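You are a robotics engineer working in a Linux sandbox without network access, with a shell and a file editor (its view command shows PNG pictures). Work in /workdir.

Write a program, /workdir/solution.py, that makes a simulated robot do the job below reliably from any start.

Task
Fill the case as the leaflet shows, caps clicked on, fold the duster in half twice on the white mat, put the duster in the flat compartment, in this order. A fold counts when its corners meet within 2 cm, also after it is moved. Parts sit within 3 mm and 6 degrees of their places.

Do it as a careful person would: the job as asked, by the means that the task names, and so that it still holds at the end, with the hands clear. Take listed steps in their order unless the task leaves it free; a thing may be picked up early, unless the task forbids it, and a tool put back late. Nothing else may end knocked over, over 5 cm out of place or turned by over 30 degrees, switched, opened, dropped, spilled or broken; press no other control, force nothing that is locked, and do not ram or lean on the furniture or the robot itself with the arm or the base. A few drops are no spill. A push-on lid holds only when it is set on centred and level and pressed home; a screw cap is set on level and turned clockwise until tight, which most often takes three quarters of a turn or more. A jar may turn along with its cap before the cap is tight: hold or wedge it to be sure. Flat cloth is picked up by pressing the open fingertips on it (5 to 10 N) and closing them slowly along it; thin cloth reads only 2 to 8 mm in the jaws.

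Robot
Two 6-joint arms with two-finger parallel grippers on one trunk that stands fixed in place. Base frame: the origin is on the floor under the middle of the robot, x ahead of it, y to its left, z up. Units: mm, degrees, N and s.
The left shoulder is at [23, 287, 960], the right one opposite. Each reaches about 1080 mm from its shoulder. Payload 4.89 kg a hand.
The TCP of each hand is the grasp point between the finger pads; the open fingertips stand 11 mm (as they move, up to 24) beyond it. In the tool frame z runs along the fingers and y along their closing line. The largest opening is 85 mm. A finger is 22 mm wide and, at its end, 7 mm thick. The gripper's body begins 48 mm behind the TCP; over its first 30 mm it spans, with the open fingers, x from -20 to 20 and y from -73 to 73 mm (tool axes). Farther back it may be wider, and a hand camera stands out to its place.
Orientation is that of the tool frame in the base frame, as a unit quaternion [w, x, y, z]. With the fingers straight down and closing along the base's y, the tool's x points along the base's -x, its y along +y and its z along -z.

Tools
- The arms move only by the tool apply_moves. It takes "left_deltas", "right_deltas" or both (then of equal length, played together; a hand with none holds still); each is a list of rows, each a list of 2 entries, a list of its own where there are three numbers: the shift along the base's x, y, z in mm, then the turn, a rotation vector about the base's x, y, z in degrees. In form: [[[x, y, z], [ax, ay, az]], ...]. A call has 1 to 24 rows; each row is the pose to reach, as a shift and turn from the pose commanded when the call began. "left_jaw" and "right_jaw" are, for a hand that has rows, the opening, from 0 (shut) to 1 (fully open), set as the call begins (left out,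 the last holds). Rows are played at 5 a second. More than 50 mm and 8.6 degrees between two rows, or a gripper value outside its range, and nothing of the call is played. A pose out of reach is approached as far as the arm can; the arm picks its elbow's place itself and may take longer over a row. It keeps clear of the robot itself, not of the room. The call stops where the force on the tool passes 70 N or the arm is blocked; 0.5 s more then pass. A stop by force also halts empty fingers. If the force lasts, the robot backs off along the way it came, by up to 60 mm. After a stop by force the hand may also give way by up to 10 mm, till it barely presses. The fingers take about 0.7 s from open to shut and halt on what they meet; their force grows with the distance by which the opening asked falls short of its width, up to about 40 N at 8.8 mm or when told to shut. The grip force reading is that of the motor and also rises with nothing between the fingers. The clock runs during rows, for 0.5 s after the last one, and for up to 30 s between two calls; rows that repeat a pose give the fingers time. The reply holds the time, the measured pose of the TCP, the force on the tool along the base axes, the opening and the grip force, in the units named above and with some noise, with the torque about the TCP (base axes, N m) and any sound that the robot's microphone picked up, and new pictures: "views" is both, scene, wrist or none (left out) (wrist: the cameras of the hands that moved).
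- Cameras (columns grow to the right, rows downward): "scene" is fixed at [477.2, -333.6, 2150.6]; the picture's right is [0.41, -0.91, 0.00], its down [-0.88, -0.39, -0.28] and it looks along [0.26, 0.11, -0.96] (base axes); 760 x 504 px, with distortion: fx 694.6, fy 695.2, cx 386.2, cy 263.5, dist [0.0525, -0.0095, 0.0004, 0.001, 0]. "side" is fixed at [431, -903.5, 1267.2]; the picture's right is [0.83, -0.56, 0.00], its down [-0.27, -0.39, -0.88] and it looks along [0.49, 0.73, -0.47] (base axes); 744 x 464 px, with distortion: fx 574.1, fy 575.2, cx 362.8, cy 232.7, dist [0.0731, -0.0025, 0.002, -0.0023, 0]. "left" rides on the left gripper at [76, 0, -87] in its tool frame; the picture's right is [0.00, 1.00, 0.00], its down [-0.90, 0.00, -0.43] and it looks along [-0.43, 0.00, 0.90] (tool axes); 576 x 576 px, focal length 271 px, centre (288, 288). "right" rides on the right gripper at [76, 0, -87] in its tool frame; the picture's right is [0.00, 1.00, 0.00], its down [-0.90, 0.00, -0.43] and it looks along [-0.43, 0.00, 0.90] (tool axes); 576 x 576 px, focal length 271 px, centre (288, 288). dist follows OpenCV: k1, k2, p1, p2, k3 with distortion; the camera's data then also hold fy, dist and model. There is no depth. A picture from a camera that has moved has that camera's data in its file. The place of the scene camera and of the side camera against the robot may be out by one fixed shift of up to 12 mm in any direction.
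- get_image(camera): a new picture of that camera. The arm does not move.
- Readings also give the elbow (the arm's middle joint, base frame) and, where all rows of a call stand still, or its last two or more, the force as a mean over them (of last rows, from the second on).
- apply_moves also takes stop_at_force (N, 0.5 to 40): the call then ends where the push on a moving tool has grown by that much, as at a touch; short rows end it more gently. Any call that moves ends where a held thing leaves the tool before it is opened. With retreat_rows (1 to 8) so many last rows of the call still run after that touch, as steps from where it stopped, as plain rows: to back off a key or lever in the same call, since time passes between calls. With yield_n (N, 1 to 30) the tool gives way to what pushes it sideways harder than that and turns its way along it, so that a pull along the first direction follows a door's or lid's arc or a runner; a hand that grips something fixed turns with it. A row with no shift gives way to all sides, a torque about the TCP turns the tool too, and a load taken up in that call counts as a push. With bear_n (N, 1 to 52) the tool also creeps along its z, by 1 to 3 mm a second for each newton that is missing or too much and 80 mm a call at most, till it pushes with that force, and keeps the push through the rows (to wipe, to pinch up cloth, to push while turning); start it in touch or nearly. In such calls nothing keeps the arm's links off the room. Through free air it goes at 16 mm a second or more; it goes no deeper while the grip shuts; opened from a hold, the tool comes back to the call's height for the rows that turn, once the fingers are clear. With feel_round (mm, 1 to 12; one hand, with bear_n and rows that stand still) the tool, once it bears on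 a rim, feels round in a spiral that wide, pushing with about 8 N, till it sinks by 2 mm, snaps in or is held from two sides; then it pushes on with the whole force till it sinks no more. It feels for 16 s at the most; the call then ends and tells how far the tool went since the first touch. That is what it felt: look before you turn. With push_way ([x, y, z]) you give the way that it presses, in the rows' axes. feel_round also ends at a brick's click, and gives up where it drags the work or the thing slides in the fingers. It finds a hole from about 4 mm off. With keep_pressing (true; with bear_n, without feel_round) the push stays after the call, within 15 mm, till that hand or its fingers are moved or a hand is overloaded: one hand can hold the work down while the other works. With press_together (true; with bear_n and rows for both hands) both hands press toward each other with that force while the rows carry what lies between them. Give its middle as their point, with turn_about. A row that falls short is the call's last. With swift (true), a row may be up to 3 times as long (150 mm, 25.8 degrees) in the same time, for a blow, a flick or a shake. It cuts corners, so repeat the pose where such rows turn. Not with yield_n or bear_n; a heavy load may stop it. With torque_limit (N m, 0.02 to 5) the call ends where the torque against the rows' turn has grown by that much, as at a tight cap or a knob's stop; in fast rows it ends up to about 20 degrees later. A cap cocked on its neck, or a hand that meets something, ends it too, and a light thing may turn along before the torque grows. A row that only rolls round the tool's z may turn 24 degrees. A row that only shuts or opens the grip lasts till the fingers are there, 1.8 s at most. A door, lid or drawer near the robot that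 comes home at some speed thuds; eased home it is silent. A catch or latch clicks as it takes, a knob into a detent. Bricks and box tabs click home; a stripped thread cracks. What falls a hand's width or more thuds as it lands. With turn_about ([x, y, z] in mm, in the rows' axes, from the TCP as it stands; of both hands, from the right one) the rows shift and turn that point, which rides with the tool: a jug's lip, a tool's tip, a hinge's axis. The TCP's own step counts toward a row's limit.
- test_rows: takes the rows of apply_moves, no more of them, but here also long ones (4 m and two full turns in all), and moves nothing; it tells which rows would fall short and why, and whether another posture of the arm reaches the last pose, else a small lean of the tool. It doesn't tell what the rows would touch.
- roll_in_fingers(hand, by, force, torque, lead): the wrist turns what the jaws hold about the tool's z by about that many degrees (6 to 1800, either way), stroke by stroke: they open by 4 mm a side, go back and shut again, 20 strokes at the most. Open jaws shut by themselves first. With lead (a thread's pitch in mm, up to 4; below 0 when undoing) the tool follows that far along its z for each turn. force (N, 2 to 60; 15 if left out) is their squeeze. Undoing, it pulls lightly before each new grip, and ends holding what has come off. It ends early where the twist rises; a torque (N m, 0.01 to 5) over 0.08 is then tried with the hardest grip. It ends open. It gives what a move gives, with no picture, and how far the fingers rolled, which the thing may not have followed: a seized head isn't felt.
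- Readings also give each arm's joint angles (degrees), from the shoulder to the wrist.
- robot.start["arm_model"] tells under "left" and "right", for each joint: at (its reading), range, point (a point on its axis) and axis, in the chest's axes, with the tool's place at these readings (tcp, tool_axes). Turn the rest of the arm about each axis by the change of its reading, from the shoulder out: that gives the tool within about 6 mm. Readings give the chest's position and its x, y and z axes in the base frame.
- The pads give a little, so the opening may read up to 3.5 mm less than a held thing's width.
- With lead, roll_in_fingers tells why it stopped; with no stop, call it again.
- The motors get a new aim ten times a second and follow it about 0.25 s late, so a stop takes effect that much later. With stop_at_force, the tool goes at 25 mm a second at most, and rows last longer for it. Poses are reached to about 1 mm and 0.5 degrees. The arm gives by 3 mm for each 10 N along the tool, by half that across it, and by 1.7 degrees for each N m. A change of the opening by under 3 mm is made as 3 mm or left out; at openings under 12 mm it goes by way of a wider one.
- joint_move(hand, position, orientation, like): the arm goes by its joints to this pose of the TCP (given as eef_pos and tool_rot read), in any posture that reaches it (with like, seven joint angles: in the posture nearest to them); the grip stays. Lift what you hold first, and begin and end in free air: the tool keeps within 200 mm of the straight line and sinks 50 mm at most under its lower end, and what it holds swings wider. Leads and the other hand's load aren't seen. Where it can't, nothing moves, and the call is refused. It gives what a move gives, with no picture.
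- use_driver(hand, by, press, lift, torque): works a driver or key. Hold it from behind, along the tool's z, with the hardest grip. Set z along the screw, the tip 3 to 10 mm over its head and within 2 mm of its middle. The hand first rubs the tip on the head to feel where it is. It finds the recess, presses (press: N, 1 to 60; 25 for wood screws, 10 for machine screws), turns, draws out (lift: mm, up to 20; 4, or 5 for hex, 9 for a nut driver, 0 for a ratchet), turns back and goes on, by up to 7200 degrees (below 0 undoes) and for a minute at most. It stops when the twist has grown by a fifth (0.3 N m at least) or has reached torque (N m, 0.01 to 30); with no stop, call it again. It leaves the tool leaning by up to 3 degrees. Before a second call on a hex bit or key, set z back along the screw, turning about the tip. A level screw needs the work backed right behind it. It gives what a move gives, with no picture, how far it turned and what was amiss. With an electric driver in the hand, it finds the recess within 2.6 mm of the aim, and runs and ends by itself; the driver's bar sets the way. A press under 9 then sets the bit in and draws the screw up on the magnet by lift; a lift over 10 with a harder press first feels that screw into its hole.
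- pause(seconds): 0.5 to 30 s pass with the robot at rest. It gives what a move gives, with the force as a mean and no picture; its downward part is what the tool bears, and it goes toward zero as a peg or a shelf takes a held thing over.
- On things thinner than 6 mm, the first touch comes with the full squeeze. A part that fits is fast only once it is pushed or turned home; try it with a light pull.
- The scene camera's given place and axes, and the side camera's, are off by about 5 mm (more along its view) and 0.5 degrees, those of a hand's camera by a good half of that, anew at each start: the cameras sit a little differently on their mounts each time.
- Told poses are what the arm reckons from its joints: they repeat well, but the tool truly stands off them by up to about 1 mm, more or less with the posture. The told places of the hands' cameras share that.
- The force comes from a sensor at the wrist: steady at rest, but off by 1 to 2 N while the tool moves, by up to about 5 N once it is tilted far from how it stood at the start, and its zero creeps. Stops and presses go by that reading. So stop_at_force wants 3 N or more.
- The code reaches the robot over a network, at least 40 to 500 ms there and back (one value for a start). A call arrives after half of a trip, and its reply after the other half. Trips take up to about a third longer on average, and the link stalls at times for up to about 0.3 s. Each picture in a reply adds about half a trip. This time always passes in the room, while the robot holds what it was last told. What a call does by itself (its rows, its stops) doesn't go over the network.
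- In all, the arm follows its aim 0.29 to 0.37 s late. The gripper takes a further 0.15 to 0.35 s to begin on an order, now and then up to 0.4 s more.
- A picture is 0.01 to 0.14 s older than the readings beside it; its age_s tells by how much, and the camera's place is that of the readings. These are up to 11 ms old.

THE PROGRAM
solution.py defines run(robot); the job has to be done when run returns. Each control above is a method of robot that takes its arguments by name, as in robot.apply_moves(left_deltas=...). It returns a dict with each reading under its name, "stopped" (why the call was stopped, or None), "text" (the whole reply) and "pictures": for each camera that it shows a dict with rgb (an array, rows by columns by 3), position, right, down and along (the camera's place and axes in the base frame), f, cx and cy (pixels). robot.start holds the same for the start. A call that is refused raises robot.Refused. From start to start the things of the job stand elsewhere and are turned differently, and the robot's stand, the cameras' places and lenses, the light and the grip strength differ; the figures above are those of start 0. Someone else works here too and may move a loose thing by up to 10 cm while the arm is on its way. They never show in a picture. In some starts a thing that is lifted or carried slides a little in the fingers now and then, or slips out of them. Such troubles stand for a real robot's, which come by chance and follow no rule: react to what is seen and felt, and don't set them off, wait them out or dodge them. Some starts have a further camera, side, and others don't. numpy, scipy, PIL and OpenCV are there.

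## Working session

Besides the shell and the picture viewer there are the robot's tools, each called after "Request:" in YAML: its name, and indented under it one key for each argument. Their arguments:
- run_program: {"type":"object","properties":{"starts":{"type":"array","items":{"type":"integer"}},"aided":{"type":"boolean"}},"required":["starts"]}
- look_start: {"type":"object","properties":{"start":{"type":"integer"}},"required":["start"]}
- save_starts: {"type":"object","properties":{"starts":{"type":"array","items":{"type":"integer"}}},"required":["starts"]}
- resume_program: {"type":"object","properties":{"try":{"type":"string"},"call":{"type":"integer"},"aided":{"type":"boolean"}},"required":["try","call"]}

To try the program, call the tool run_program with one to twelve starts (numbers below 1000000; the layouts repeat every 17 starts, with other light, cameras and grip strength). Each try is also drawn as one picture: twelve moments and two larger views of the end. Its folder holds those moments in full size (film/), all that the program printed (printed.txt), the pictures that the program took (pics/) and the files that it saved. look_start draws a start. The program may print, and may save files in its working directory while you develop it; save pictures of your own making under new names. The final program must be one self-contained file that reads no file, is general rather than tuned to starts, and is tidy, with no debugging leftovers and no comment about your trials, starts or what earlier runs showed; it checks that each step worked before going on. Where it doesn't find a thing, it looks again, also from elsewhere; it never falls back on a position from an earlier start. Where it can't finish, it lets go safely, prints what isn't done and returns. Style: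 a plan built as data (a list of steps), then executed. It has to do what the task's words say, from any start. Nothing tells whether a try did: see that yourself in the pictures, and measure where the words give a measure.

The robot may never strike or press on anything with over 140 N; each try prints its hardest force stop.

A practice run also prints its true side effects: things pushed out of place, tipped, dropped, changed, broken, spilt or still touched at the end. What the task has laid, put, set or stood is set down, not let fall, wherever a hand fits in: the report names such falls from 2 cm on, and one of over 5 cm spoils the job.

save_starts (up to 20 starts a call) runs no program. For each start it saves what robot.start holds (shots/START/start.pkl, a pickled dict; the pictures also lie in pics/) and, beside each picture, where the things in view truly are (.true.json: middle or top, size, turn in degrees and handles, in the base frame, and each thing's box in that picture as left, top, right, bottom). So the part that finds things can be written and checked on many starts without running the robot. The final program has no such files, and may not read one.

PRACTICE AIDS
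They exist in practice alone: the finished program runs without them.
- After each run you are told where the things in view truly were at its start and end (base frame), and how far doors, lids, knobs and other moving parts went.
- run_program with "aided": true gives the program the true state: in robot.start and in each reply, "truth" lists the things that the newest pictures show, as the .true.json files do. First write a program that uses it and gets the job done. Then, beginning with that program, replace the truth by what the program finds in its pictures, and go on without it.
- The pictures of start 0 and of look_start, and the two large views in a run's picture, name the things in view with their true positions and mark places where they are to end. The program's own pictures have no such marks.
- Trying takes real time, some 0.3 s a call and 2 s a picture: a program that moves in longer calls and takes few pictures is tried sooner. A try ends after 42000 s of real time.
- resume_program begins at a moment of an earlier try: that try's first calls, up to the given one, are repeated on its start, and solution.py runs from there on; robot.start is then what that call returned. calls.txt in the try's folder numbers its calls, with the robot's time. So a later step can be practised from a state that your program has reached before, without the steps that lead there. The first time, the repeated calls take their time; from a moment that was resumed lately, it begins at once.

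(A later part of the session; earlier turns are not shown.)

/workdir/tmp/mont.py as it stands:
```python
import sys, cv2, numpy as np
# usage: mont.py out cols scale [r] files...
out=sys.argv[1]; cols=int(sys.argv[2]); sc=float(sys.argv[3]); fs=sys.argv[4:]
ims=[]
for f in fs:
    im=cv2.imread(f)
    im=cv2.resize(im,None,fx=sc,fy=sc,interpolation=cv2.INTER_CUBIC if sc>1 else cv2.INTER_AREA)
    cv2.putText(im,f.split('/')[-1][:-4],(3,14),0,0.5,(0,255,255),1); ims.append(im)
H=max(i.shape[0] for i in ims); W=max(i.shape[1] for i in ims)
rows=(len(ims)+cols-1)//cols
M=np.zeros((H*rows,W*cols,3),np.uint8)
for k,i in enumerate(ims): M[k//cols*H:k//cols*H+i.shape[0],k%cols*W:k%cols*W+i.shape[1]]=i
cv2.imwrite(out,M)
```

Request:
run_program:
  starts: [14,3,9]
  aided: true

```text
start 14: the program ran to its end; ended at 481 s after 247 calls; force stops 0; side effects: none; picture: runs/046_start14/film.png
truly, at the start (base frame, mm): eyepiece case middle [770.0, 2.0, 752.0], turned -93.0 degrees; red eyepiece middle [702.0, -339.0, 771.0], turned -43.0 degrees; yellow eyepiece middle [911.0, -274.0, 771.0], turned -66.0 degrees; blue eyepiece middle [729.0, -210.0, 771.0], turned -66.0 degrees; brass extender tube middle [780.0, -281.0, 779.0], turned 109.0 degrees; lens fluid bottle middle [990.0, -78.0, 780.0], turned -49.0 degrees; orange dust blower middle [802.0, -199.0, 791.0], turned -25.0 degrees; white eye cap middle [983.0, -252.0, 747.0], turned 128.0 degrees; white eye cap middle [987.0, -165.0, 747.0], turned 166.0 degrees; white eye cap middle [631.0, -324.0, 747.0], turned -80.0 degrees; green tube cap middle [883.0, -197.0, 747.0], turned -11.0 degrees; teal bottle cap middle [777.0, -427.0, 747.0], turned 159.0 degrees; duster middle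 [806.0, 282.0, 758.0], its own corners [[766.0, 352.0, 743.0], [803.0, 287.0, 743.0], [890.0, 177.0, 743.0], [769.0, 248.0, 743.0]], 21% lying open; white mat top [790.0, 300.0, 742.0], turned -90.0 degrees; flat compartment top [704.0, 6.0, 745.0], turned -93.0 degrees
truly, at the end (base frame, mm): eyepiece case middle [770.0, 2.0, 752.0], turned -93.0 degrees; red eyepiece middle [702.0, -339.0, 771.0], turned -43.0 degrees; yellow eyepiece middle [911.0, -274.0, 771.0], turned -66.0 degrees; blue eyepiece middle [729.0, -210.0, 771.0], turned -66.0 degrees; brass extender tube middle [780.0, -281.0, 779.0], turned 109.0 degrees; lens fluid bottle middle [990.0, -78.0, 780.0], turned -49.0 degrees; orange dust blower middle [802.0, -199.0, 791.0], turned -25.0 degrees; white eye cap middle [983.0, -252.0, 747.0], turned 128.0 degrees; white eye cap middle [987.0, -165.0, 747.0], turned 166.0 degrees; white eye cap middle [631.0, -324.0, 747.0], turned -80.0 degrees; green tube cap middle [883.0, -197.0, 747.0], turned -11.0 degrees; teal bottle cap middle [777.0, -427.0, 747.0], turned 159.0 degrees; duster middle [856.0, 342.0, 752.0], its own corners [[880.0, 494.0, 741.0], [786.0, 335.0, 754.0], [796.0, 176.0, 752.0], [829.0, 289.0, 745.0]], 34% lying open; white mat top [790.0, 300.0, 742.0], turned -90.0 degrees; flat compartment top [704.0, 6.0, 745.0], turned -93.0 degrees; eyepiece leaflet middle [1138.0, 11.0, 873.0], turned -92.0 degrees
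solution.py:1580: RuntimeWarning: invalid value encountered in arccos
  spy(Duster,'pinch',lambda r,s,g,*a:(r,' '.join('%s%.1f/%.0f(rise %.1f lean %.0f)'%(h[0].upper(),s.rig.gap(h),s.rig.reading[h+'_gripper_force'],g[h].rise,np.degrees(np.arccos(-g[h].upright.apply(UP)[2]))) for h in g)))

start 3: the program ran to its end; ended at 367 s after 179 calls; force stops 2, the hardest at 91 N; side effects: none; picture: runs/046_start3/film.png
truly, at the start (base frame, mm): eyepiece case middle [439.0, -255.0, 752.0], turned -91.0 degrees; red eyepiece middle [278.0, -502.0, 771.0], turned 65.0 degrees; yellow eyepiece middle [303.0, -421.0, 771.0], turned 76.0 degrees; blue eyepiece middle [548.0, -505.0, 771.0], turned -3.0 degrees; brass extender tube middle [525.0, -675.0, 779.0], turned 109.0 degrees; lens fluid bottle middle [374.0, -527.0, 780.0], turned -168.0 degrees; orange dust blower middle [556.0, -400.0, 791.0], turned 8.0 degrees; white eye cap middle [278.0, -614.0, 747.0], turned 65.0 degrees; white eye cap middle [421.0, -416.0, 747.0], turned -45.0 degrees; white eye cap middle [537.0, -598.0, 747.0], turned 60.0 degrees; green tube cap middle [354.0, -639.0, 747.0], turned -96.0 degrees; teal bottle cap middle [486.0, -424.0, 747.0], turned -134.0 degrees; duster middle [394.0, 60.0, 760.0], its own corners [[372.0, 137.0, 743.0], [425.0, 61.0, 743.0], [471.0, -49.0, 747.0], [354.0, 43.0, 743.0]], 25% lying open; white mat top [440.0, 50.0, 742.0], turned -90.0 degrees; flat compartment top [374.0, -253.0, 745.0], turned -91.0 degrees; finned lamp block middle [410.0, -1010.0, 762.0], turned -90.0 degrees
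truly, at the end (base frame, mm): eyepiece case middle [439.0, -255.0, 752.0], turned -91.0 degrees; red eyepiece middle [278.0, -502.0, 771.0], turned 65.0 degrees; yellow eyepiece middle [303.0, -421.0, 771.0], turned 76.0 degrees; blue eyepiece middle [548.0, -505.0, 771.0], turned -3.0 degrees; brass extender tube middle [525.0, -675.0, 779.0], turned 109.0 degrees; lens fluid bottle middle [374.0, -527.0, 780.0], turned -168.0 degrees; orange dust blower middle [556.0, -400.0, 791.0], turned 8.0 degrees; white eye cap middle [278.0, -614.0, 747.0], turned 65.0 degrees; white eye cap middle [421.0, -416.0, 747.0], turned -45.0 degrees; white eye cap middle [537.0, -598.0, 747.0], turned 60.0 degrees; green tube cap middle [354.0, -639.0, 747.0], turned -96.0 degrees; teal bottle cap middle [486.0, -424.0, 747.0], turned -134.0 degrees; duster middle [475.0, 100.0, 751.0], its own corners [[501.0, 49.0, 743.0], [561.0, 179.0, 743.0], [301.0, 125.0, 752.0], [544.0, 189.0, 743.0]], 35% lying open; white mat top [440.0, 50.0, 742.0], turned -90.0 degrees; flat compartment top [374.0, -253.0, 745.0], turned -91.0 degrees; eyepiece leaflet middle [787.0, -209.0, 873.0], turned -95.0 degrees
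solution.py:1580: RuntimeWarning: invalid value encountered in arccos
  spy(Duster,'pinch',lambda r,s,g,*a:(r,' '.join('%s%.1f/%.0f(rise %.1f lean %.0f)'%(h[0].upper(),s.rig.gap(h),s.rig.reading[h+'_gripper_force'],g[h].rise,np.degrees(np.arccos(-g[h].upright.apply(UP)[2]))) for h in g)))

start 9: the program ran to its end; ended at 373 s after 157 calls; force stops 0; side effects: none; picture: runs/046_start9/film.png
truly, at the start (base frame, mm): eyepiece case middle [778.0, -107.0, 752.0], turned -90.0 degrees; red eyepiece middle [643.0, -353.0, 771.0], turned -162.0 degrees; yellow eyepiece middle [746.0, -294.0, 771.0], turned 19.0 degrees; blue eyepiece middle [684.0, -515.0, 771.0], turned -82.0 degrees; brass extender tube middle [712.0, -406.0, 779.0], turned 133.0 degrees; lens fluid bottle middle [645.0, -262.0, 780.0], turned 43.0 degrees; orange dust blower middle [842.0, -304.0, 791.0], turned 114.0 degrees; white eye cap middle [853.0, -410.0, 747.0], turned -128.0 degrees; white eye cap middle [747.0, -527.0, 747.0], turned -79.0 degrees; white eye cap middle [827.0, -480.0, 747.0], turned 3.0 degrees; green tube cap middle [572.0, -299.0, 747.0], turned -48.0 degrees; teal bottle cap middle [585.0, -396.0, 747.0], turned -65.0 degrees; duster middle [761.0, 246.0, 763.0], its own corners [[758.0, 330.0, 743.0], [792.0, 251.0, 743.0], [798.0, 130.0, 743.0], [719.0, 229.0, 742.0]], 19% lying open; white mat top [740.0, 200.0, 742.0], turned -90.0 degrees; flat compartment top [712.0, -107.0, 745.0], turned -90.0 degrees
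truly, at the end (base frame, mm): eyepiece case middle [778.0, -107.0, 752.0], turned -90.0 degrees; red eyepiece middle [643.0, -353.0, 771.0], turned -162.0 degrees; yellow eyepiece middle [746.0, -294.0, 771.0], turned 19.0 degrees; blue eyepiece middle [684.0, -515.0, 771.0], turned -82.0 degrees; brass extender tube middle [712.0, -406.0, 779.0], turned 133.0 degrees; lens fluid bottle middle [645.0, -262.0, 780.0], turned 43.0 degrees; orange dust blower middle [842.0, -304.0, 791.0], turned 114.0 degrees; white eye cap middle [853.0, -410.0, 747.0], turned -128.0 degrees; white eye cap middle [747.0, -527.0, 747.0], turned -79.0 degrees; white eye cap middle [827.0, -480.0, 747.0], turned 3.0 degrees; green tube cap middle [572.0, -299.0, 747.0], turned -48.0 degrees; teal bottle cap middle [585.0, -396.0, 747.0], turned -65.0 degrees; duster middle [748.0, 243.0, 750.0], its own corners [[675.0, 100.0, 761.0], [712.0, 220.0, 749.0], [837.0, 322.0, 742.0], [672.0, 202.0, 743.0]], 33% lying open; white mat top [740.0, 200.0, 742.0], turned -90.0 degrees; flat compartment top [712.0, -107.0, 745.0], turned -90.0 degrees
```

```bash
cd /workdir && ls && cat build.sh && wc -l src/*.py && cat src/g_duster.py
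```

```text
build.sh
exp
old
pics
runs
shots
solution.py
src
start0
tmp
#!/bin/bash
# ./build.sh            -> clean program ; ./build.sh exp/x.py -> with dev hooks (+ experiment overriding run)
cd /workdir
if [ -z "$1" ]; then cat src/*.py > solution.py; else cat src/*.py exp/dev.py "$@" > solution.py; fi
python3 -c "exec(compile(open('solution.py').read(),'solution.py','exec'))" && wc -l solution.py; date
  121 src/a_base.py
  225 src/b_rig.py
   76 src/c_set.py
  170 src/d_vision.py
  332 src/e_bench.py
  174 src/f_outline.py
  375 src/g_duster.py
   36 src/z_plan.py
 1509 total


# ---------------------------------------------------------------- handling the duster

FLOOR = TABLE + 2  # top of the mat
SIDES = {LEFT: 1, RIGHT: -1}
PLY = 0.65  # thickness of one layer under a fingertip
APART = 195.0  # how near the hands may come to each other
SWINGS = (0, 12, -12, 24, -24)  # by how much the jaws may close askew on a single pleat
TRAIL = 45.0  # bearing along which the duster is trailed over the mat
LINE = 80.0  # bearing from the right hand to the left when they lay the duster out
LEDGE = CASE[1] / 2 - 5  # inner face of the case's wall that is next to the mat, in the case's axes
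ROUNDS = 7


def tilt(way, angle):
    """The turn that swings the fingertips of an upright hand towards a direction."""
    return Rotation.from_rotvec(at(heading(bearing(way) - 90), 0) * angle, degrees=True)


@dataclass
class Grip:
    """How a hand stands on the cloth."""
    spot: np.ndarray  # between the open fingers
    inward: np.ndarray  # along the closing line, towards the bulk of the cloth
    upright: Rotation
    cost: float = 0.0
    rise: float = 0.0  # by how much the inner finger stands above the outer one

    def stance(self, gap, height=0.0, ahead=0.0):
        """The tool pose that has the fingertips at a height above the mat and `ahead` inwards of the spot."""
        rotation = tilt(self.inward, np.degrees(np.arctan(self.rise / (max(gap, 14) + 7)))) * self.upright
        width = rotation.apply(vec(1, 0, 0))
        lowest = width * (-11 * np.clip(width[2] / 0.15, -1, 1))
        tips = at(self.spot + self.inward * ahead, FLOOR + height) - lowest
        return tips - rotation.apply(UP) * fingertips(gap), rotation


class Duster:
    """Spreads, folds and moves the duster. Creases stay in it, so its corners are never pinched."""

    def __init__(self, rig, bench):
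        self.rig, self.bench = rig, bench
        self.mat = None
        self.outline = None  # as last seen with the hands clear
        self.holding = set()

    # ---- looking

    def sight_mat(self, middle, distance, yaw):
        self.rig.travel({LEFT: self.rig.viewpoint(LEFT, at(middle, FLOOR), distance, yaw)}, LEVEL + 30, dwell=1)
        view = self.rig.view(LEFT)
        return view, mat_edges(view, middle)

    def locate_mat(self):
        """Find the mat, and by its edges how the left hand's camera sits."""
        rig = self.rig
        rig.travel({RIGHT: PARKED[RIGHT]}, LEVEL + 30)
        beside = self.bench.case.middle + (0, 300)
        guesses = [find_mat(rig.view("scene"), *WORKSPACE, 6), beside, beside + (0, 150), beside - (120, 0)]
        for guess in (guess for guess in guesses if guess is not None):
            middle = find_mat(self.sight_mat(guess, 480, 0)[0], guess, 380, 3)
            if middle is None:
                continue
            sightings = [self.sight_mat(middle, *pose) for pose in ((400, -65), (330, 65), (390, 0))]
            if all(len(edges) > 15 for _, edges in sightings):
                mount, pose, misfit = fit_mount(sightings, mat_errors, [*middle, 0])
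                if misfit < 2.5:
                    rig.mounts[LEFT], self.mat = mount, pose[:2]
                    return
        raise Trouble("the mat was not found")

    def look(self, target, distance, height=1):
        """Take the duster's outline from above a place, for edges that lie `height` above the mat."""
        rig, target = self.rig, at(target, FLOOR)
        rig.travel({LEFT: rig.viewpoint(LEFT, target, distance, 0), RIGHT: PARKED[RIGHT]}, LEVEL, jaw=JAW_MAX, dwell=1)
        self.outline = Outline(Plan(rig.view(LEFT), target, 340, FLOOR + height))
        return self.outline

    def look_aside(self, target):
        """The duster's outline from the right hand, while the left one holds it."""
        rig, target = self.rig, at(target, FLOOR)
        pose = rig.viewpoint(RIGHT, target, 330, rig.arms[RIGHT].radial(target))
        rig.travel({RIGHT: pose}, LEVEL, jaw=JAW_MAX, dwell=1)
        return Outline(Plan(rig.view(RIGHT), target, 340, FLOOR + 1))

    # ---- holding

    def tips(self, hand):
        return self.rig.position(hand) + self.rig.rotation(hand).apply(UP) * TIP

    def yaw(self, hand):
        return bearing(self.rig.rotation(hand).apply(vec(0, 1, 0))) - 90

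    def holds(self, hands):
        return all(self.rig.gap(hand) > 0.45 for hand in hands)

    def plan_grip(self, hand, spot, inward, yaw, swings=(0,)):
        """The easiest way to close a hand along `inward` at a spot, turned to the side of `yaw`; or None."""
        arm, options = self.rig.arms[hand], []
        side = 90 * np.sign(wrap(yaw - bearing(inward)))
        for swing, lean in itertools.product(swings, range(-36, 37, 4)):
            grip = Grip(spot, heading(bearing(inward) + swing), tool(bearing(inward) + swing + side, lean))
            pose = grip.stance(50)
            if arm.slack(*pose) > 12 and abs(arm.twist(*pose)) < 166:
                room = self.bench.clearance(*pose, 56, spot)
                grip.cost = abs(swing) + abs(lean) + 10 * max(10 - room, 0)
                options += [grip] * (room > 2)
        return min(options, key=lambda grip: grip.cost, default=None)

    def bear(self, grips, gap, ahead=0.0, force=10, **options):
        """Set the jaws and slide the hands, while they press on the cloth."""
        paths = {}
        for hand, grip in grips.items():
            position, rotation = grip.stance(gap, ahead=ahead)
            shortening = max(fingertips(self.rig.gap(hand)) - fingertips(gap), 0)
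            paths[hand] = [(at(position, self.rig.position(hand)[2] - shortening), rotation)]
        self.rig.move(paths, jaw=gap, bear_n=force, push_way=DOWN, **options)

    def load(self, hand, inward):
        """The moment about the fingertips that tips the hand along a direction, and the force that it bears."""
        force = self.rig.force(hand)
        moment = 1000 * np.array(self.rig.reading[hand + "_torque"]) - np.cross(
            self.tips(hand) - self.rig.position(hand), force)
        return vec(moment @ at(heading(bearing(inward) + 90), 0), force[2])

    def set_down(self, grips, opening):
        """Press the open fingertips on the cloth, and tip each hand until both its fingers bear alike."""
        if self.rig.travel({hand: grip.stance(opening, 40) for hand, grip in grips.items()}, LEVEL - 30, jaw=opening):
            return False
        self.rig.move({hand: [grip.stance(opening, grip.rise + 5)] for hand, grip in grips.items()}, step=22, dwell=2)
        idle = {hand: self.load(hand, grip.inward) for hand, grip in grips.items()}
        for _ in range(5):
            self.bear(grips, opening, dwell=2)
            loads = {hand: self.load(hand, grip.inward) - idle[hand] for hand, grip in grips.items()}
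            outer = {hand: np.clip(moment / max(force, 1) / (opening / 2 + 3.5), -1, 1)
                     for hand, (moment, force) in loads.items()}
            for hand, grip in grips.items():
                grip.rise -= 0.6 * outer[hand]
            if max(map(abs, outer.values())) < 0.6:
                break
        self.holding.update(grips)
        return True

    def pinch(self, grips, opening):
        """Pinch up a pleat of the top layer with each hand; returns whether all hold one."""
        if not self.set_down(grips, opening):
            return False
        for share, dwell in ((0.65, 1), (0.3, 1), (0, 4)):
            self.bear(grips, share * opening, dwell=dwell)
        return self.holds(grips)

    def carry(self, paths, **options):
        """Move the fingertips along paths of (point, rotation); returns whether the cloth stayed in."""
        poses = {hand: [] for hand in paths}
        for hand, path in paths.items():
            for point, rotation in path:
                rotation = self.rig.arms[hand].eased(point + UP * TIP, rotation, 25)
                poses[hand].append((point - rotation.apply(UP) * TIP, rotation))
        self.rig.move(poses, **options)
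        return self.holds(paths)

    def let_go(self, hands=HANDS, opening=24):
        hands = [hand for hand in hands if hand in self.holding]
        if hands:
            self.rig.stay(hands, jaw=opening, dwell=2)
            self.rig.shift(hands, UP * 60, step=30)
            self.holding.difference_update(hands)

    def smooth(self, inwards, flap=0.0):
        """Set pleats down with the flaps beyond them laid outwards, pull them flat and let go."""
        grips = {hand: self.plan_grip(hand, self.tips(hand)[:2] + inward * 0.62 * flap, inward, self.yaw(hand))
                 for hand, inward in inwards.items() if hand in self.holding and self.holds([hand])}
        if grips and None not in grips.values():
            if flap:
                arc = ((flap, -0.62 * flap), (0.68 * flap, -0.29 * flap), (3, 0))
                self.rig.move({hand: [grip.stance(0, *point) for point in arc] for hand, grip in grips.items()}, step=8)
            self.bear(grips, 0, dwell=2)
            for gap in (18, 36, 54):
                self.bear(grips, gap, -gap / 2, dwell=1)
            self.bear(grips, 54, -27 - 1.6 * flap, 7, step=12)
        self.let_go(inwards, 54)

    # ---- spreading

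    def trail(self):
        """Hang the duster from the left hand and lay it out across the mat, keeping hold."""
        start, rotation = self.mat + (-160, -150), tool(TRAIL - 90)
        lift = [(at(self.tips(LEFT), FLOOR + 200), tool(self.yaw(LEFT))),
                (at(start + heading(TRAIL) * 30, FLOOR + 370), rotation)]
        lay = [(at(start, FLOOR + 335), rotation), (at(start + heading(TRAIL) * 345, FLOOR + 30), rotation)]
        return self.carry({LEFT: lift}, dwell=2) and self.carry({LEFT: lay}, step=36)

    def drape(self, yaws, width, drop, way, end):
        """Hang the duster from both hands, stretch it to at most `width` and lay it down along `way`.

        The hands end at their yaws, round the point `end`; the cloth hangs `drop` down from them.
        """
        now = {hand: self.tips(hand) for hand in HANDS}
        swing, span = wrap(bearing(now[LEFT] - now[RIGHT]) - LINE), norm(now[LEFT] - now[RIGHT])
        turns = {hand: wrap(self.yaw(hand) - yaws[hand]) for hand in HANDS}

        def follow(stations, **options):
            return self.carry({hand: [(centre + at(heading(LINE + swing * left) * SIDES[hand] * apart / 2, 0),
                                       tool(yaws[hand] + turns[hand] * left)) for centre, apart, left in stations]
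                               for hand in HANDS}, **options)

        raised = at((now[LEFT] + now[RIGHT]) / 2, FLOOR + 130)
        start = at(end[:2] - way * (drop + 15), FLOOR + drop + 25)
        slack = max(span - 15, APART - 10)
        if not follow([(start + (raised - start) * left, slack, left) for left in (1, 2 / 3, 1 / 3, 0)]):
            return False
        follow([(start, width, 0)], stop_at_force=4)
        span = norm(self.tips(LEFT) - self.tips(RIGHT)) - 8
        stations = (start + at(way * 12, -25), end - at(way * 25, 0), end)
        return self.holds(HANDS) and follow([(centre, span, 0) for centre in stations], step=34)

    def widen(self, outline):
        """With a corner in the left hand, take the cloth beside its diagonal and lay it out from both hands."""
        held = self.tips(LEFT)[:2]
        spot = outline.flank(held, APART + 15)
        line = bearing(held - spot)
        grip = self.plan_grip(RIGHT, spot, heading(line - 90), line, SWINGS)
        laid = grip and self.pinch({RIGHT: grip}, 56) and self.drape(
            {LEFT: LINE - 90, RIGHT: LINE}, APART + 50, 255, heading(LINE - 90), at(self.mat + (66, 30), FLOOR + 28))
        if laid:
            self.rig.shift([RIGHT], UP * -18)
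        self.let_go([RIGHT], 44)
        return laid

    def open_by_corner(self, tip):
        """Open the duster as far as that goes from one tip.

        Returns where the tip was left if it was no corner: the point farthest from there then is one.
        """
        spot, facing = tip.place + tip.inward * 41, TRAIL + 180
        grip = self.plan_grip(LEFT, spot, tip.inward, bearing(tip.inward) + 90, SWINGS)
        if not (grip and self.pinch({LEFT: grip}, 50) and self.trail()):
            return None
        held = self.tips(LEFT)[:2]
        outline = self.look_aside(held + heading(facing) * 200)
        is_corner = norm(outline.farthest(held).place - held) > 1.02 * SIDE
        if is_corner and self.widen(outline):
            facing = LINE + 180
            outline = self.look_aside(self.mat + (-50, 0))
            if outline.cover < 0.64:
                self.widen(outline)
        self.smooth({LEFT: heading(facing)}, 26)
        return None if is_corner else held

    def open_by_edge(self, outline, tried):
        """Lay the duster out from both ends of an edge that has not been tried; returns whether there was one."""
        options = []
        for (likely, hems), away in itertools.product(outline.edges(), (1, -1)):
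            right, left = hems[::away]
            line, middle = bearing(left[0] - right[0]), (left[0] + right[0]) / 2
            if (abs(wrap(line - LINE - 10)) < 70 and norm(left[0] - right[0]) > APART - 12
                    and all(norm(middle - place) > 50 for place in tried)):
                grips = {RIGHT: self.plan_grip(RIGHT, *right, line), LEFT: self.plan_grip(LEFT, *left, line + 180)}
                if None not in grips.values():
                    effort = sum(grip.cost for grip in grips.values()) + abs(wrap(line - LINE)) / 5 + 8 * away
                    options.append((effort - 40 * np.log(likely), len(options), grips, away, middle))
        if not options:
            return False
        _, _, grips, away, middle = min(options)
        way = heading(LINE - 90) * away
        end = at(self.mat + ((5, -25) if away > 0 else (-84, -5)), FLOOR + 22)
        tried.append(middle)
        if not self.pinch(grips, 50) or max(map(self.rig.gap, HANDS)) > 2.7:
            self.smooth({hand: grip.inward for hand, grip in grips.items()})
        elif self.drape({LEFT: LINE + 180, RIGHT: LINE}, SIDE - 45, SIDE - 55, way, end):
            self.smooth(dict.fromkeys(HANDS, -way), CELL)
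            tried[:] = [end[:2] + way * 40]
        return True

    def spread(self):
        """Work the duster flat on the mat."""
        dropped, tried, edges = None, [], 0
        for count in range(ROUNDS):
            outline = self.look(self.mat + (-15, 0), 400)
            if outline.misfit(SIDE - 2, SIDE - 2) < 9 + count:
                return
            if outline.cover > 0.55 and edges < 3 and dropped is None and self.open_by_edge(outline, tried):
                edges += 1
            else:
                tip = max(outline.tips, key=lambda tip: tip.score) if dropped is None else outline.farthest(dropped)
                dropped, tried, edges = self.open_by_corner(tip), [], 0
            self.let_go()
        raise Trouble("the duster could not be spread out")

    # ---- folding

    def lay_halves(self, end, line, span, raised):
        """Lay the halves that hang from both hands down towards the robot, the right hand staying `raised`."""
        drop, way = SIDE / 2 - CELL, heading(line - 90)

        def follow(stations, **options):
            return self.carry({hand: [(at(end + way * ahead + heading(line) * side * span / 2,
                                          FLOOR + max(height, 6 + raised * (side < 0))), tool(line + 90 + 90 * side))
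                                      for ahead, height in stations] for hand, side in SIDES.items()}, **options)

        lift = {hand: [(at(self.tips(hand), FLOOR + 50), tool(self.yaw(hand)))] for hand in HANDS}
        return (self.carry(lift, step=25) and follow([(drop - 20, drop + 20 + raised)], step=30)
                and follow([(drop + 14, drop + 16 + raised)], step=20, dwell=3)
                and follow([(drop + 12, drop + 4), (16, 6), (0, 6)], step=26))

    def halve(self):
        """Lift the duster by its middle line, so that the halves hang together, and lay them on the mat.

        They are then shifted until one end stands out over the case's wall, where a finger gets under it.
        """
        a, b, c, d = min((np.roll(self.outline.corners(), k, 0) for k in range(4)),
                         key=lambda q: abs(wrap(bearing(q[2] + q[3] - q[0] - q[1]) - LINE)))
        spine, inward = (c + d - a - b) / 2, unit(b + c - a - d)
        span, case = norm(spine) - 40, self.bench.case
        grips = {hand: self.plan_grip(hand, (a + b + c + d) / 4 + unit(spine) * side * span / 2, inward,
                                      bearing(-side * spine)) for hand, side in SIDES.items()}
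        end = case.place((-112, LEDGE - 28 + norm(spine) / 2))
        if None not in grips.values() and self.pinch(grips, 44):
            if self.lay_halves(vec(max(end[0], self.mat[0] - 140), self.mat[1] - 25), 90, span - 2, 0):
                self.lay_halves(end, case.yaw + 90, span - 3, WALL - FLOOR + 3)
        self.let_go()
        return self.look(case.place((-62, LEDGE + 70)), 300, 4).misfit(SIDE, SIDE / 2 - 2) < 15

    def quarter(self):
        """Take the end that stands out over the wall by its faces, and fold it over onto the other end."""
        rig, eye, height = self.rig, self.outline.plan.view.position, WALL + 3
        a, b, c, d = self.outline.corners()
        a, b = (eye[:2] + (corner - eye[:2]) * (eye[2] - height) / (eye[2] - FLOOR - 4) for corner in (a, b))
        first, last = heading(bearing(b - a) + 90), heading(bearing(c - d) + 90)
        rim, gap = at(b + (a - b) * 0.45, height), 46
        for lean in range(0, 40, 2):
            rotation, depth = tilt(first, 40) * tool(bearing(first) - 90, lean), 19 - lean / 6
            along, across = rotation.apply(UP), rotation.apply(vec(0, 1, 0))
            position = rim + across * gap / 2 + tilt(first, 40).apply(-UP) * depth - along * fingertips(gap)
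            if rig.arms[LEFT].slack(position - at(first * 22, 0), rotation) > 12:
                break
        outside = position - at(first * 22, 0)
        rig.travel({LEFT: (outside + UP * 30, rotation)}, LEVEL - 30, jaw=gap)
        rig.go(LEFT, outside, rotation, stop_at_force=8)
        rig.move({LEFT: [(position, rotation), (position + UP * 12, rotation)]}, step=8)
        for opening, dwell in ((28, 1), (12, 1), (0, 3)):
            rig.stay([LEFT], jaw=opening, dwell=dwell)
        self.holding.add(LEFT)
        if self.holds([LEFT]):
            start, end = self.tips(LEFT)[:2], c + (d - c) * 0.45 - last * depth
            swing = wrap(bearing(last) - bearing(first))
            arc = ((0.08, 58, 28), (0.25, 84, 8), (0.48, 96, -12), (0.72, 80, -32), (0.91, 44, -45), (1, 11, -45))
            self.carry({LEFT: [(at(start + (end - start) * f, FLOOR + z),
                                tilt(heading(bearing(first) + swing * f), angle)
                                * tool(bearing(first) - 90 + swing * f, lean * max(1 - 1.4 * f, 0)))
                               for f, z, angle in arc]}, step=28, dwell=1)
            rig.shift([LEFT], rig.rotation(LEFT).apply(vec(0, -10, 0)), jaw=20, dwell=2)
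            rig.shift([LEFT], at(last * 36, 8), step=12)
        self.let_go()
        return self.look((c + d) / 2 - last * 60, 240, 4).misfit(SIDE / 2, SIDE / 2) < 15

    def stow(self):
        """Draw the folded duster by its second fold into the compartment."""
        a, b, c, d = self.outline.corners()
        inward, opening, case = heading(bearing(b - a) + 90), 44, self.bench.case
        grip = self.plan_grip(LEFT, (a + b) / 2 + inward * (20 - opening / 2), inward, bearing(inward) - 90)
        home, way = case.place(COMPARTMENT), heading(case.yaw - 90)
        if grip:
            grip.rise = 4 * PLY
        if grip and self.set_down({LEFT: grip}, opening):
            grip.rise -= 0.3
            for gap in (36, 28, 20, 12, 0):
                self.bear({LEFT: grip}, gap, (opening - gap) / 2, dwell=1 if gap else 3)
            if self.holds([LEFT]):
                self.carry({LEFT: [(at(self.tips(LEFT)[:2] - inward * 10, FLOOR + 15), grip.upright)]}, step=10, dwell=2)
                self.carry({LEFT: [(at(home + way * ahead, z), tool(case.yaw))
                                   for ahead, z in ((-150, FLOOR + 45), (5, FLOOR + 45), (56, BED + 10))]}, step=20)
        self.let_go(opening=14)
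        return self.look(home, 240, 7).misfit(SIDE / 2, SIDE / 2) < 18
```

```bash
cd /workdir && C=7 S=0.42 python3 tmp/sum.py 046 | cut -c1-330 | head -120
```

```text
== 046_start14
 [o022 0.19]
open_by_corner L3.2/9(0.3 nan) [o032 0.39] smooth [o043 0.37]
open_by_corner L3.2/11(1.2 0) [o056 0.34] widen R2.8/33(0.1 12) [o070 0.55] widen R5.2/10(0.3 28) smooth [o093 0.41]
open_by_corner L2.0/36(1.6 nan) [o106 0.38] widen R8.0/26(0.1 12) [o120 0.39] widen R7.5/5(-2.8 32) smooth [o147 0.62]
open_by_edge
open_by_corner L3.5/4(0.1 0) [o157 0.34] widen R3.5/37(1.2 12) [o173 0.43] widen R3.2/37(-1.3 28) smooth [o198 0.36]
open_by_corner L2.0/37(1.9 0) [o211 0.34] widen R7.5/4(0.3 12) [o225 0.39] widen R6.8/29(-1.5 28) smooth
TROUBLE the duster could not be spread out
== 046_start3
 [o022 0.24]
open_by_corner L6.8/10(2.1 0) [o036 0.29] smooth [o046 0.28]
open_by_corner L1.6/39(1.3 nan) [o060 0.39] smooth [o070 0.40]
open_by_corner L2.4/39(0.7 0) [o082 0.67] widen R7.2/4(0.1 0) [o096 0.32] widen <<#100 STOP 2 (right hand): the held thing left the tool>> (False, 'R0.0/32(-0.2 0) smooth [o114 0.33]
open_by_corner <<#119 STOP 2 (left hand): the force on the tool passed its limit at 85 N (the readings are from >> <<#120 STOP 5 (left hand): the force on the tool passed its limit at 91 N (the readings are from >> L1.6/39(0.3 0) [o124 0.36] widen R1.9/39(-0.1 0) [o138 0.38] widen R2.9/8(-0.2 nan) smooth [o160 0.35]
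open_by_corner L1.9/38(0.1 0) [o171 0.35] smooth
TROUBLE the duster could not be spread out
== 046_start9
 [o022 0.20]
open_by_corner L8.1/26(0.7 0) [o033 0.26] smooth [o043 0.28]
open_by_corner L7.8/30(-0.0 0) [o053 0.43] widen R3.0/36(0.3 0) [o067 0.24] widen R4.4/36(-1.3 4) smooth [o092 0.27]
open_by_corner L4.4/4(2.3 0) [o107 0.23] smooth [o117 0.26]
open_by_corner L4.4/5(-0.0 0) [o128 0.38] smooth [o138 0.37]
open_by_corner L6.7/16(0.0 0) [o149 0.33] smooth
TROUBLE the duster could not be spread out
```

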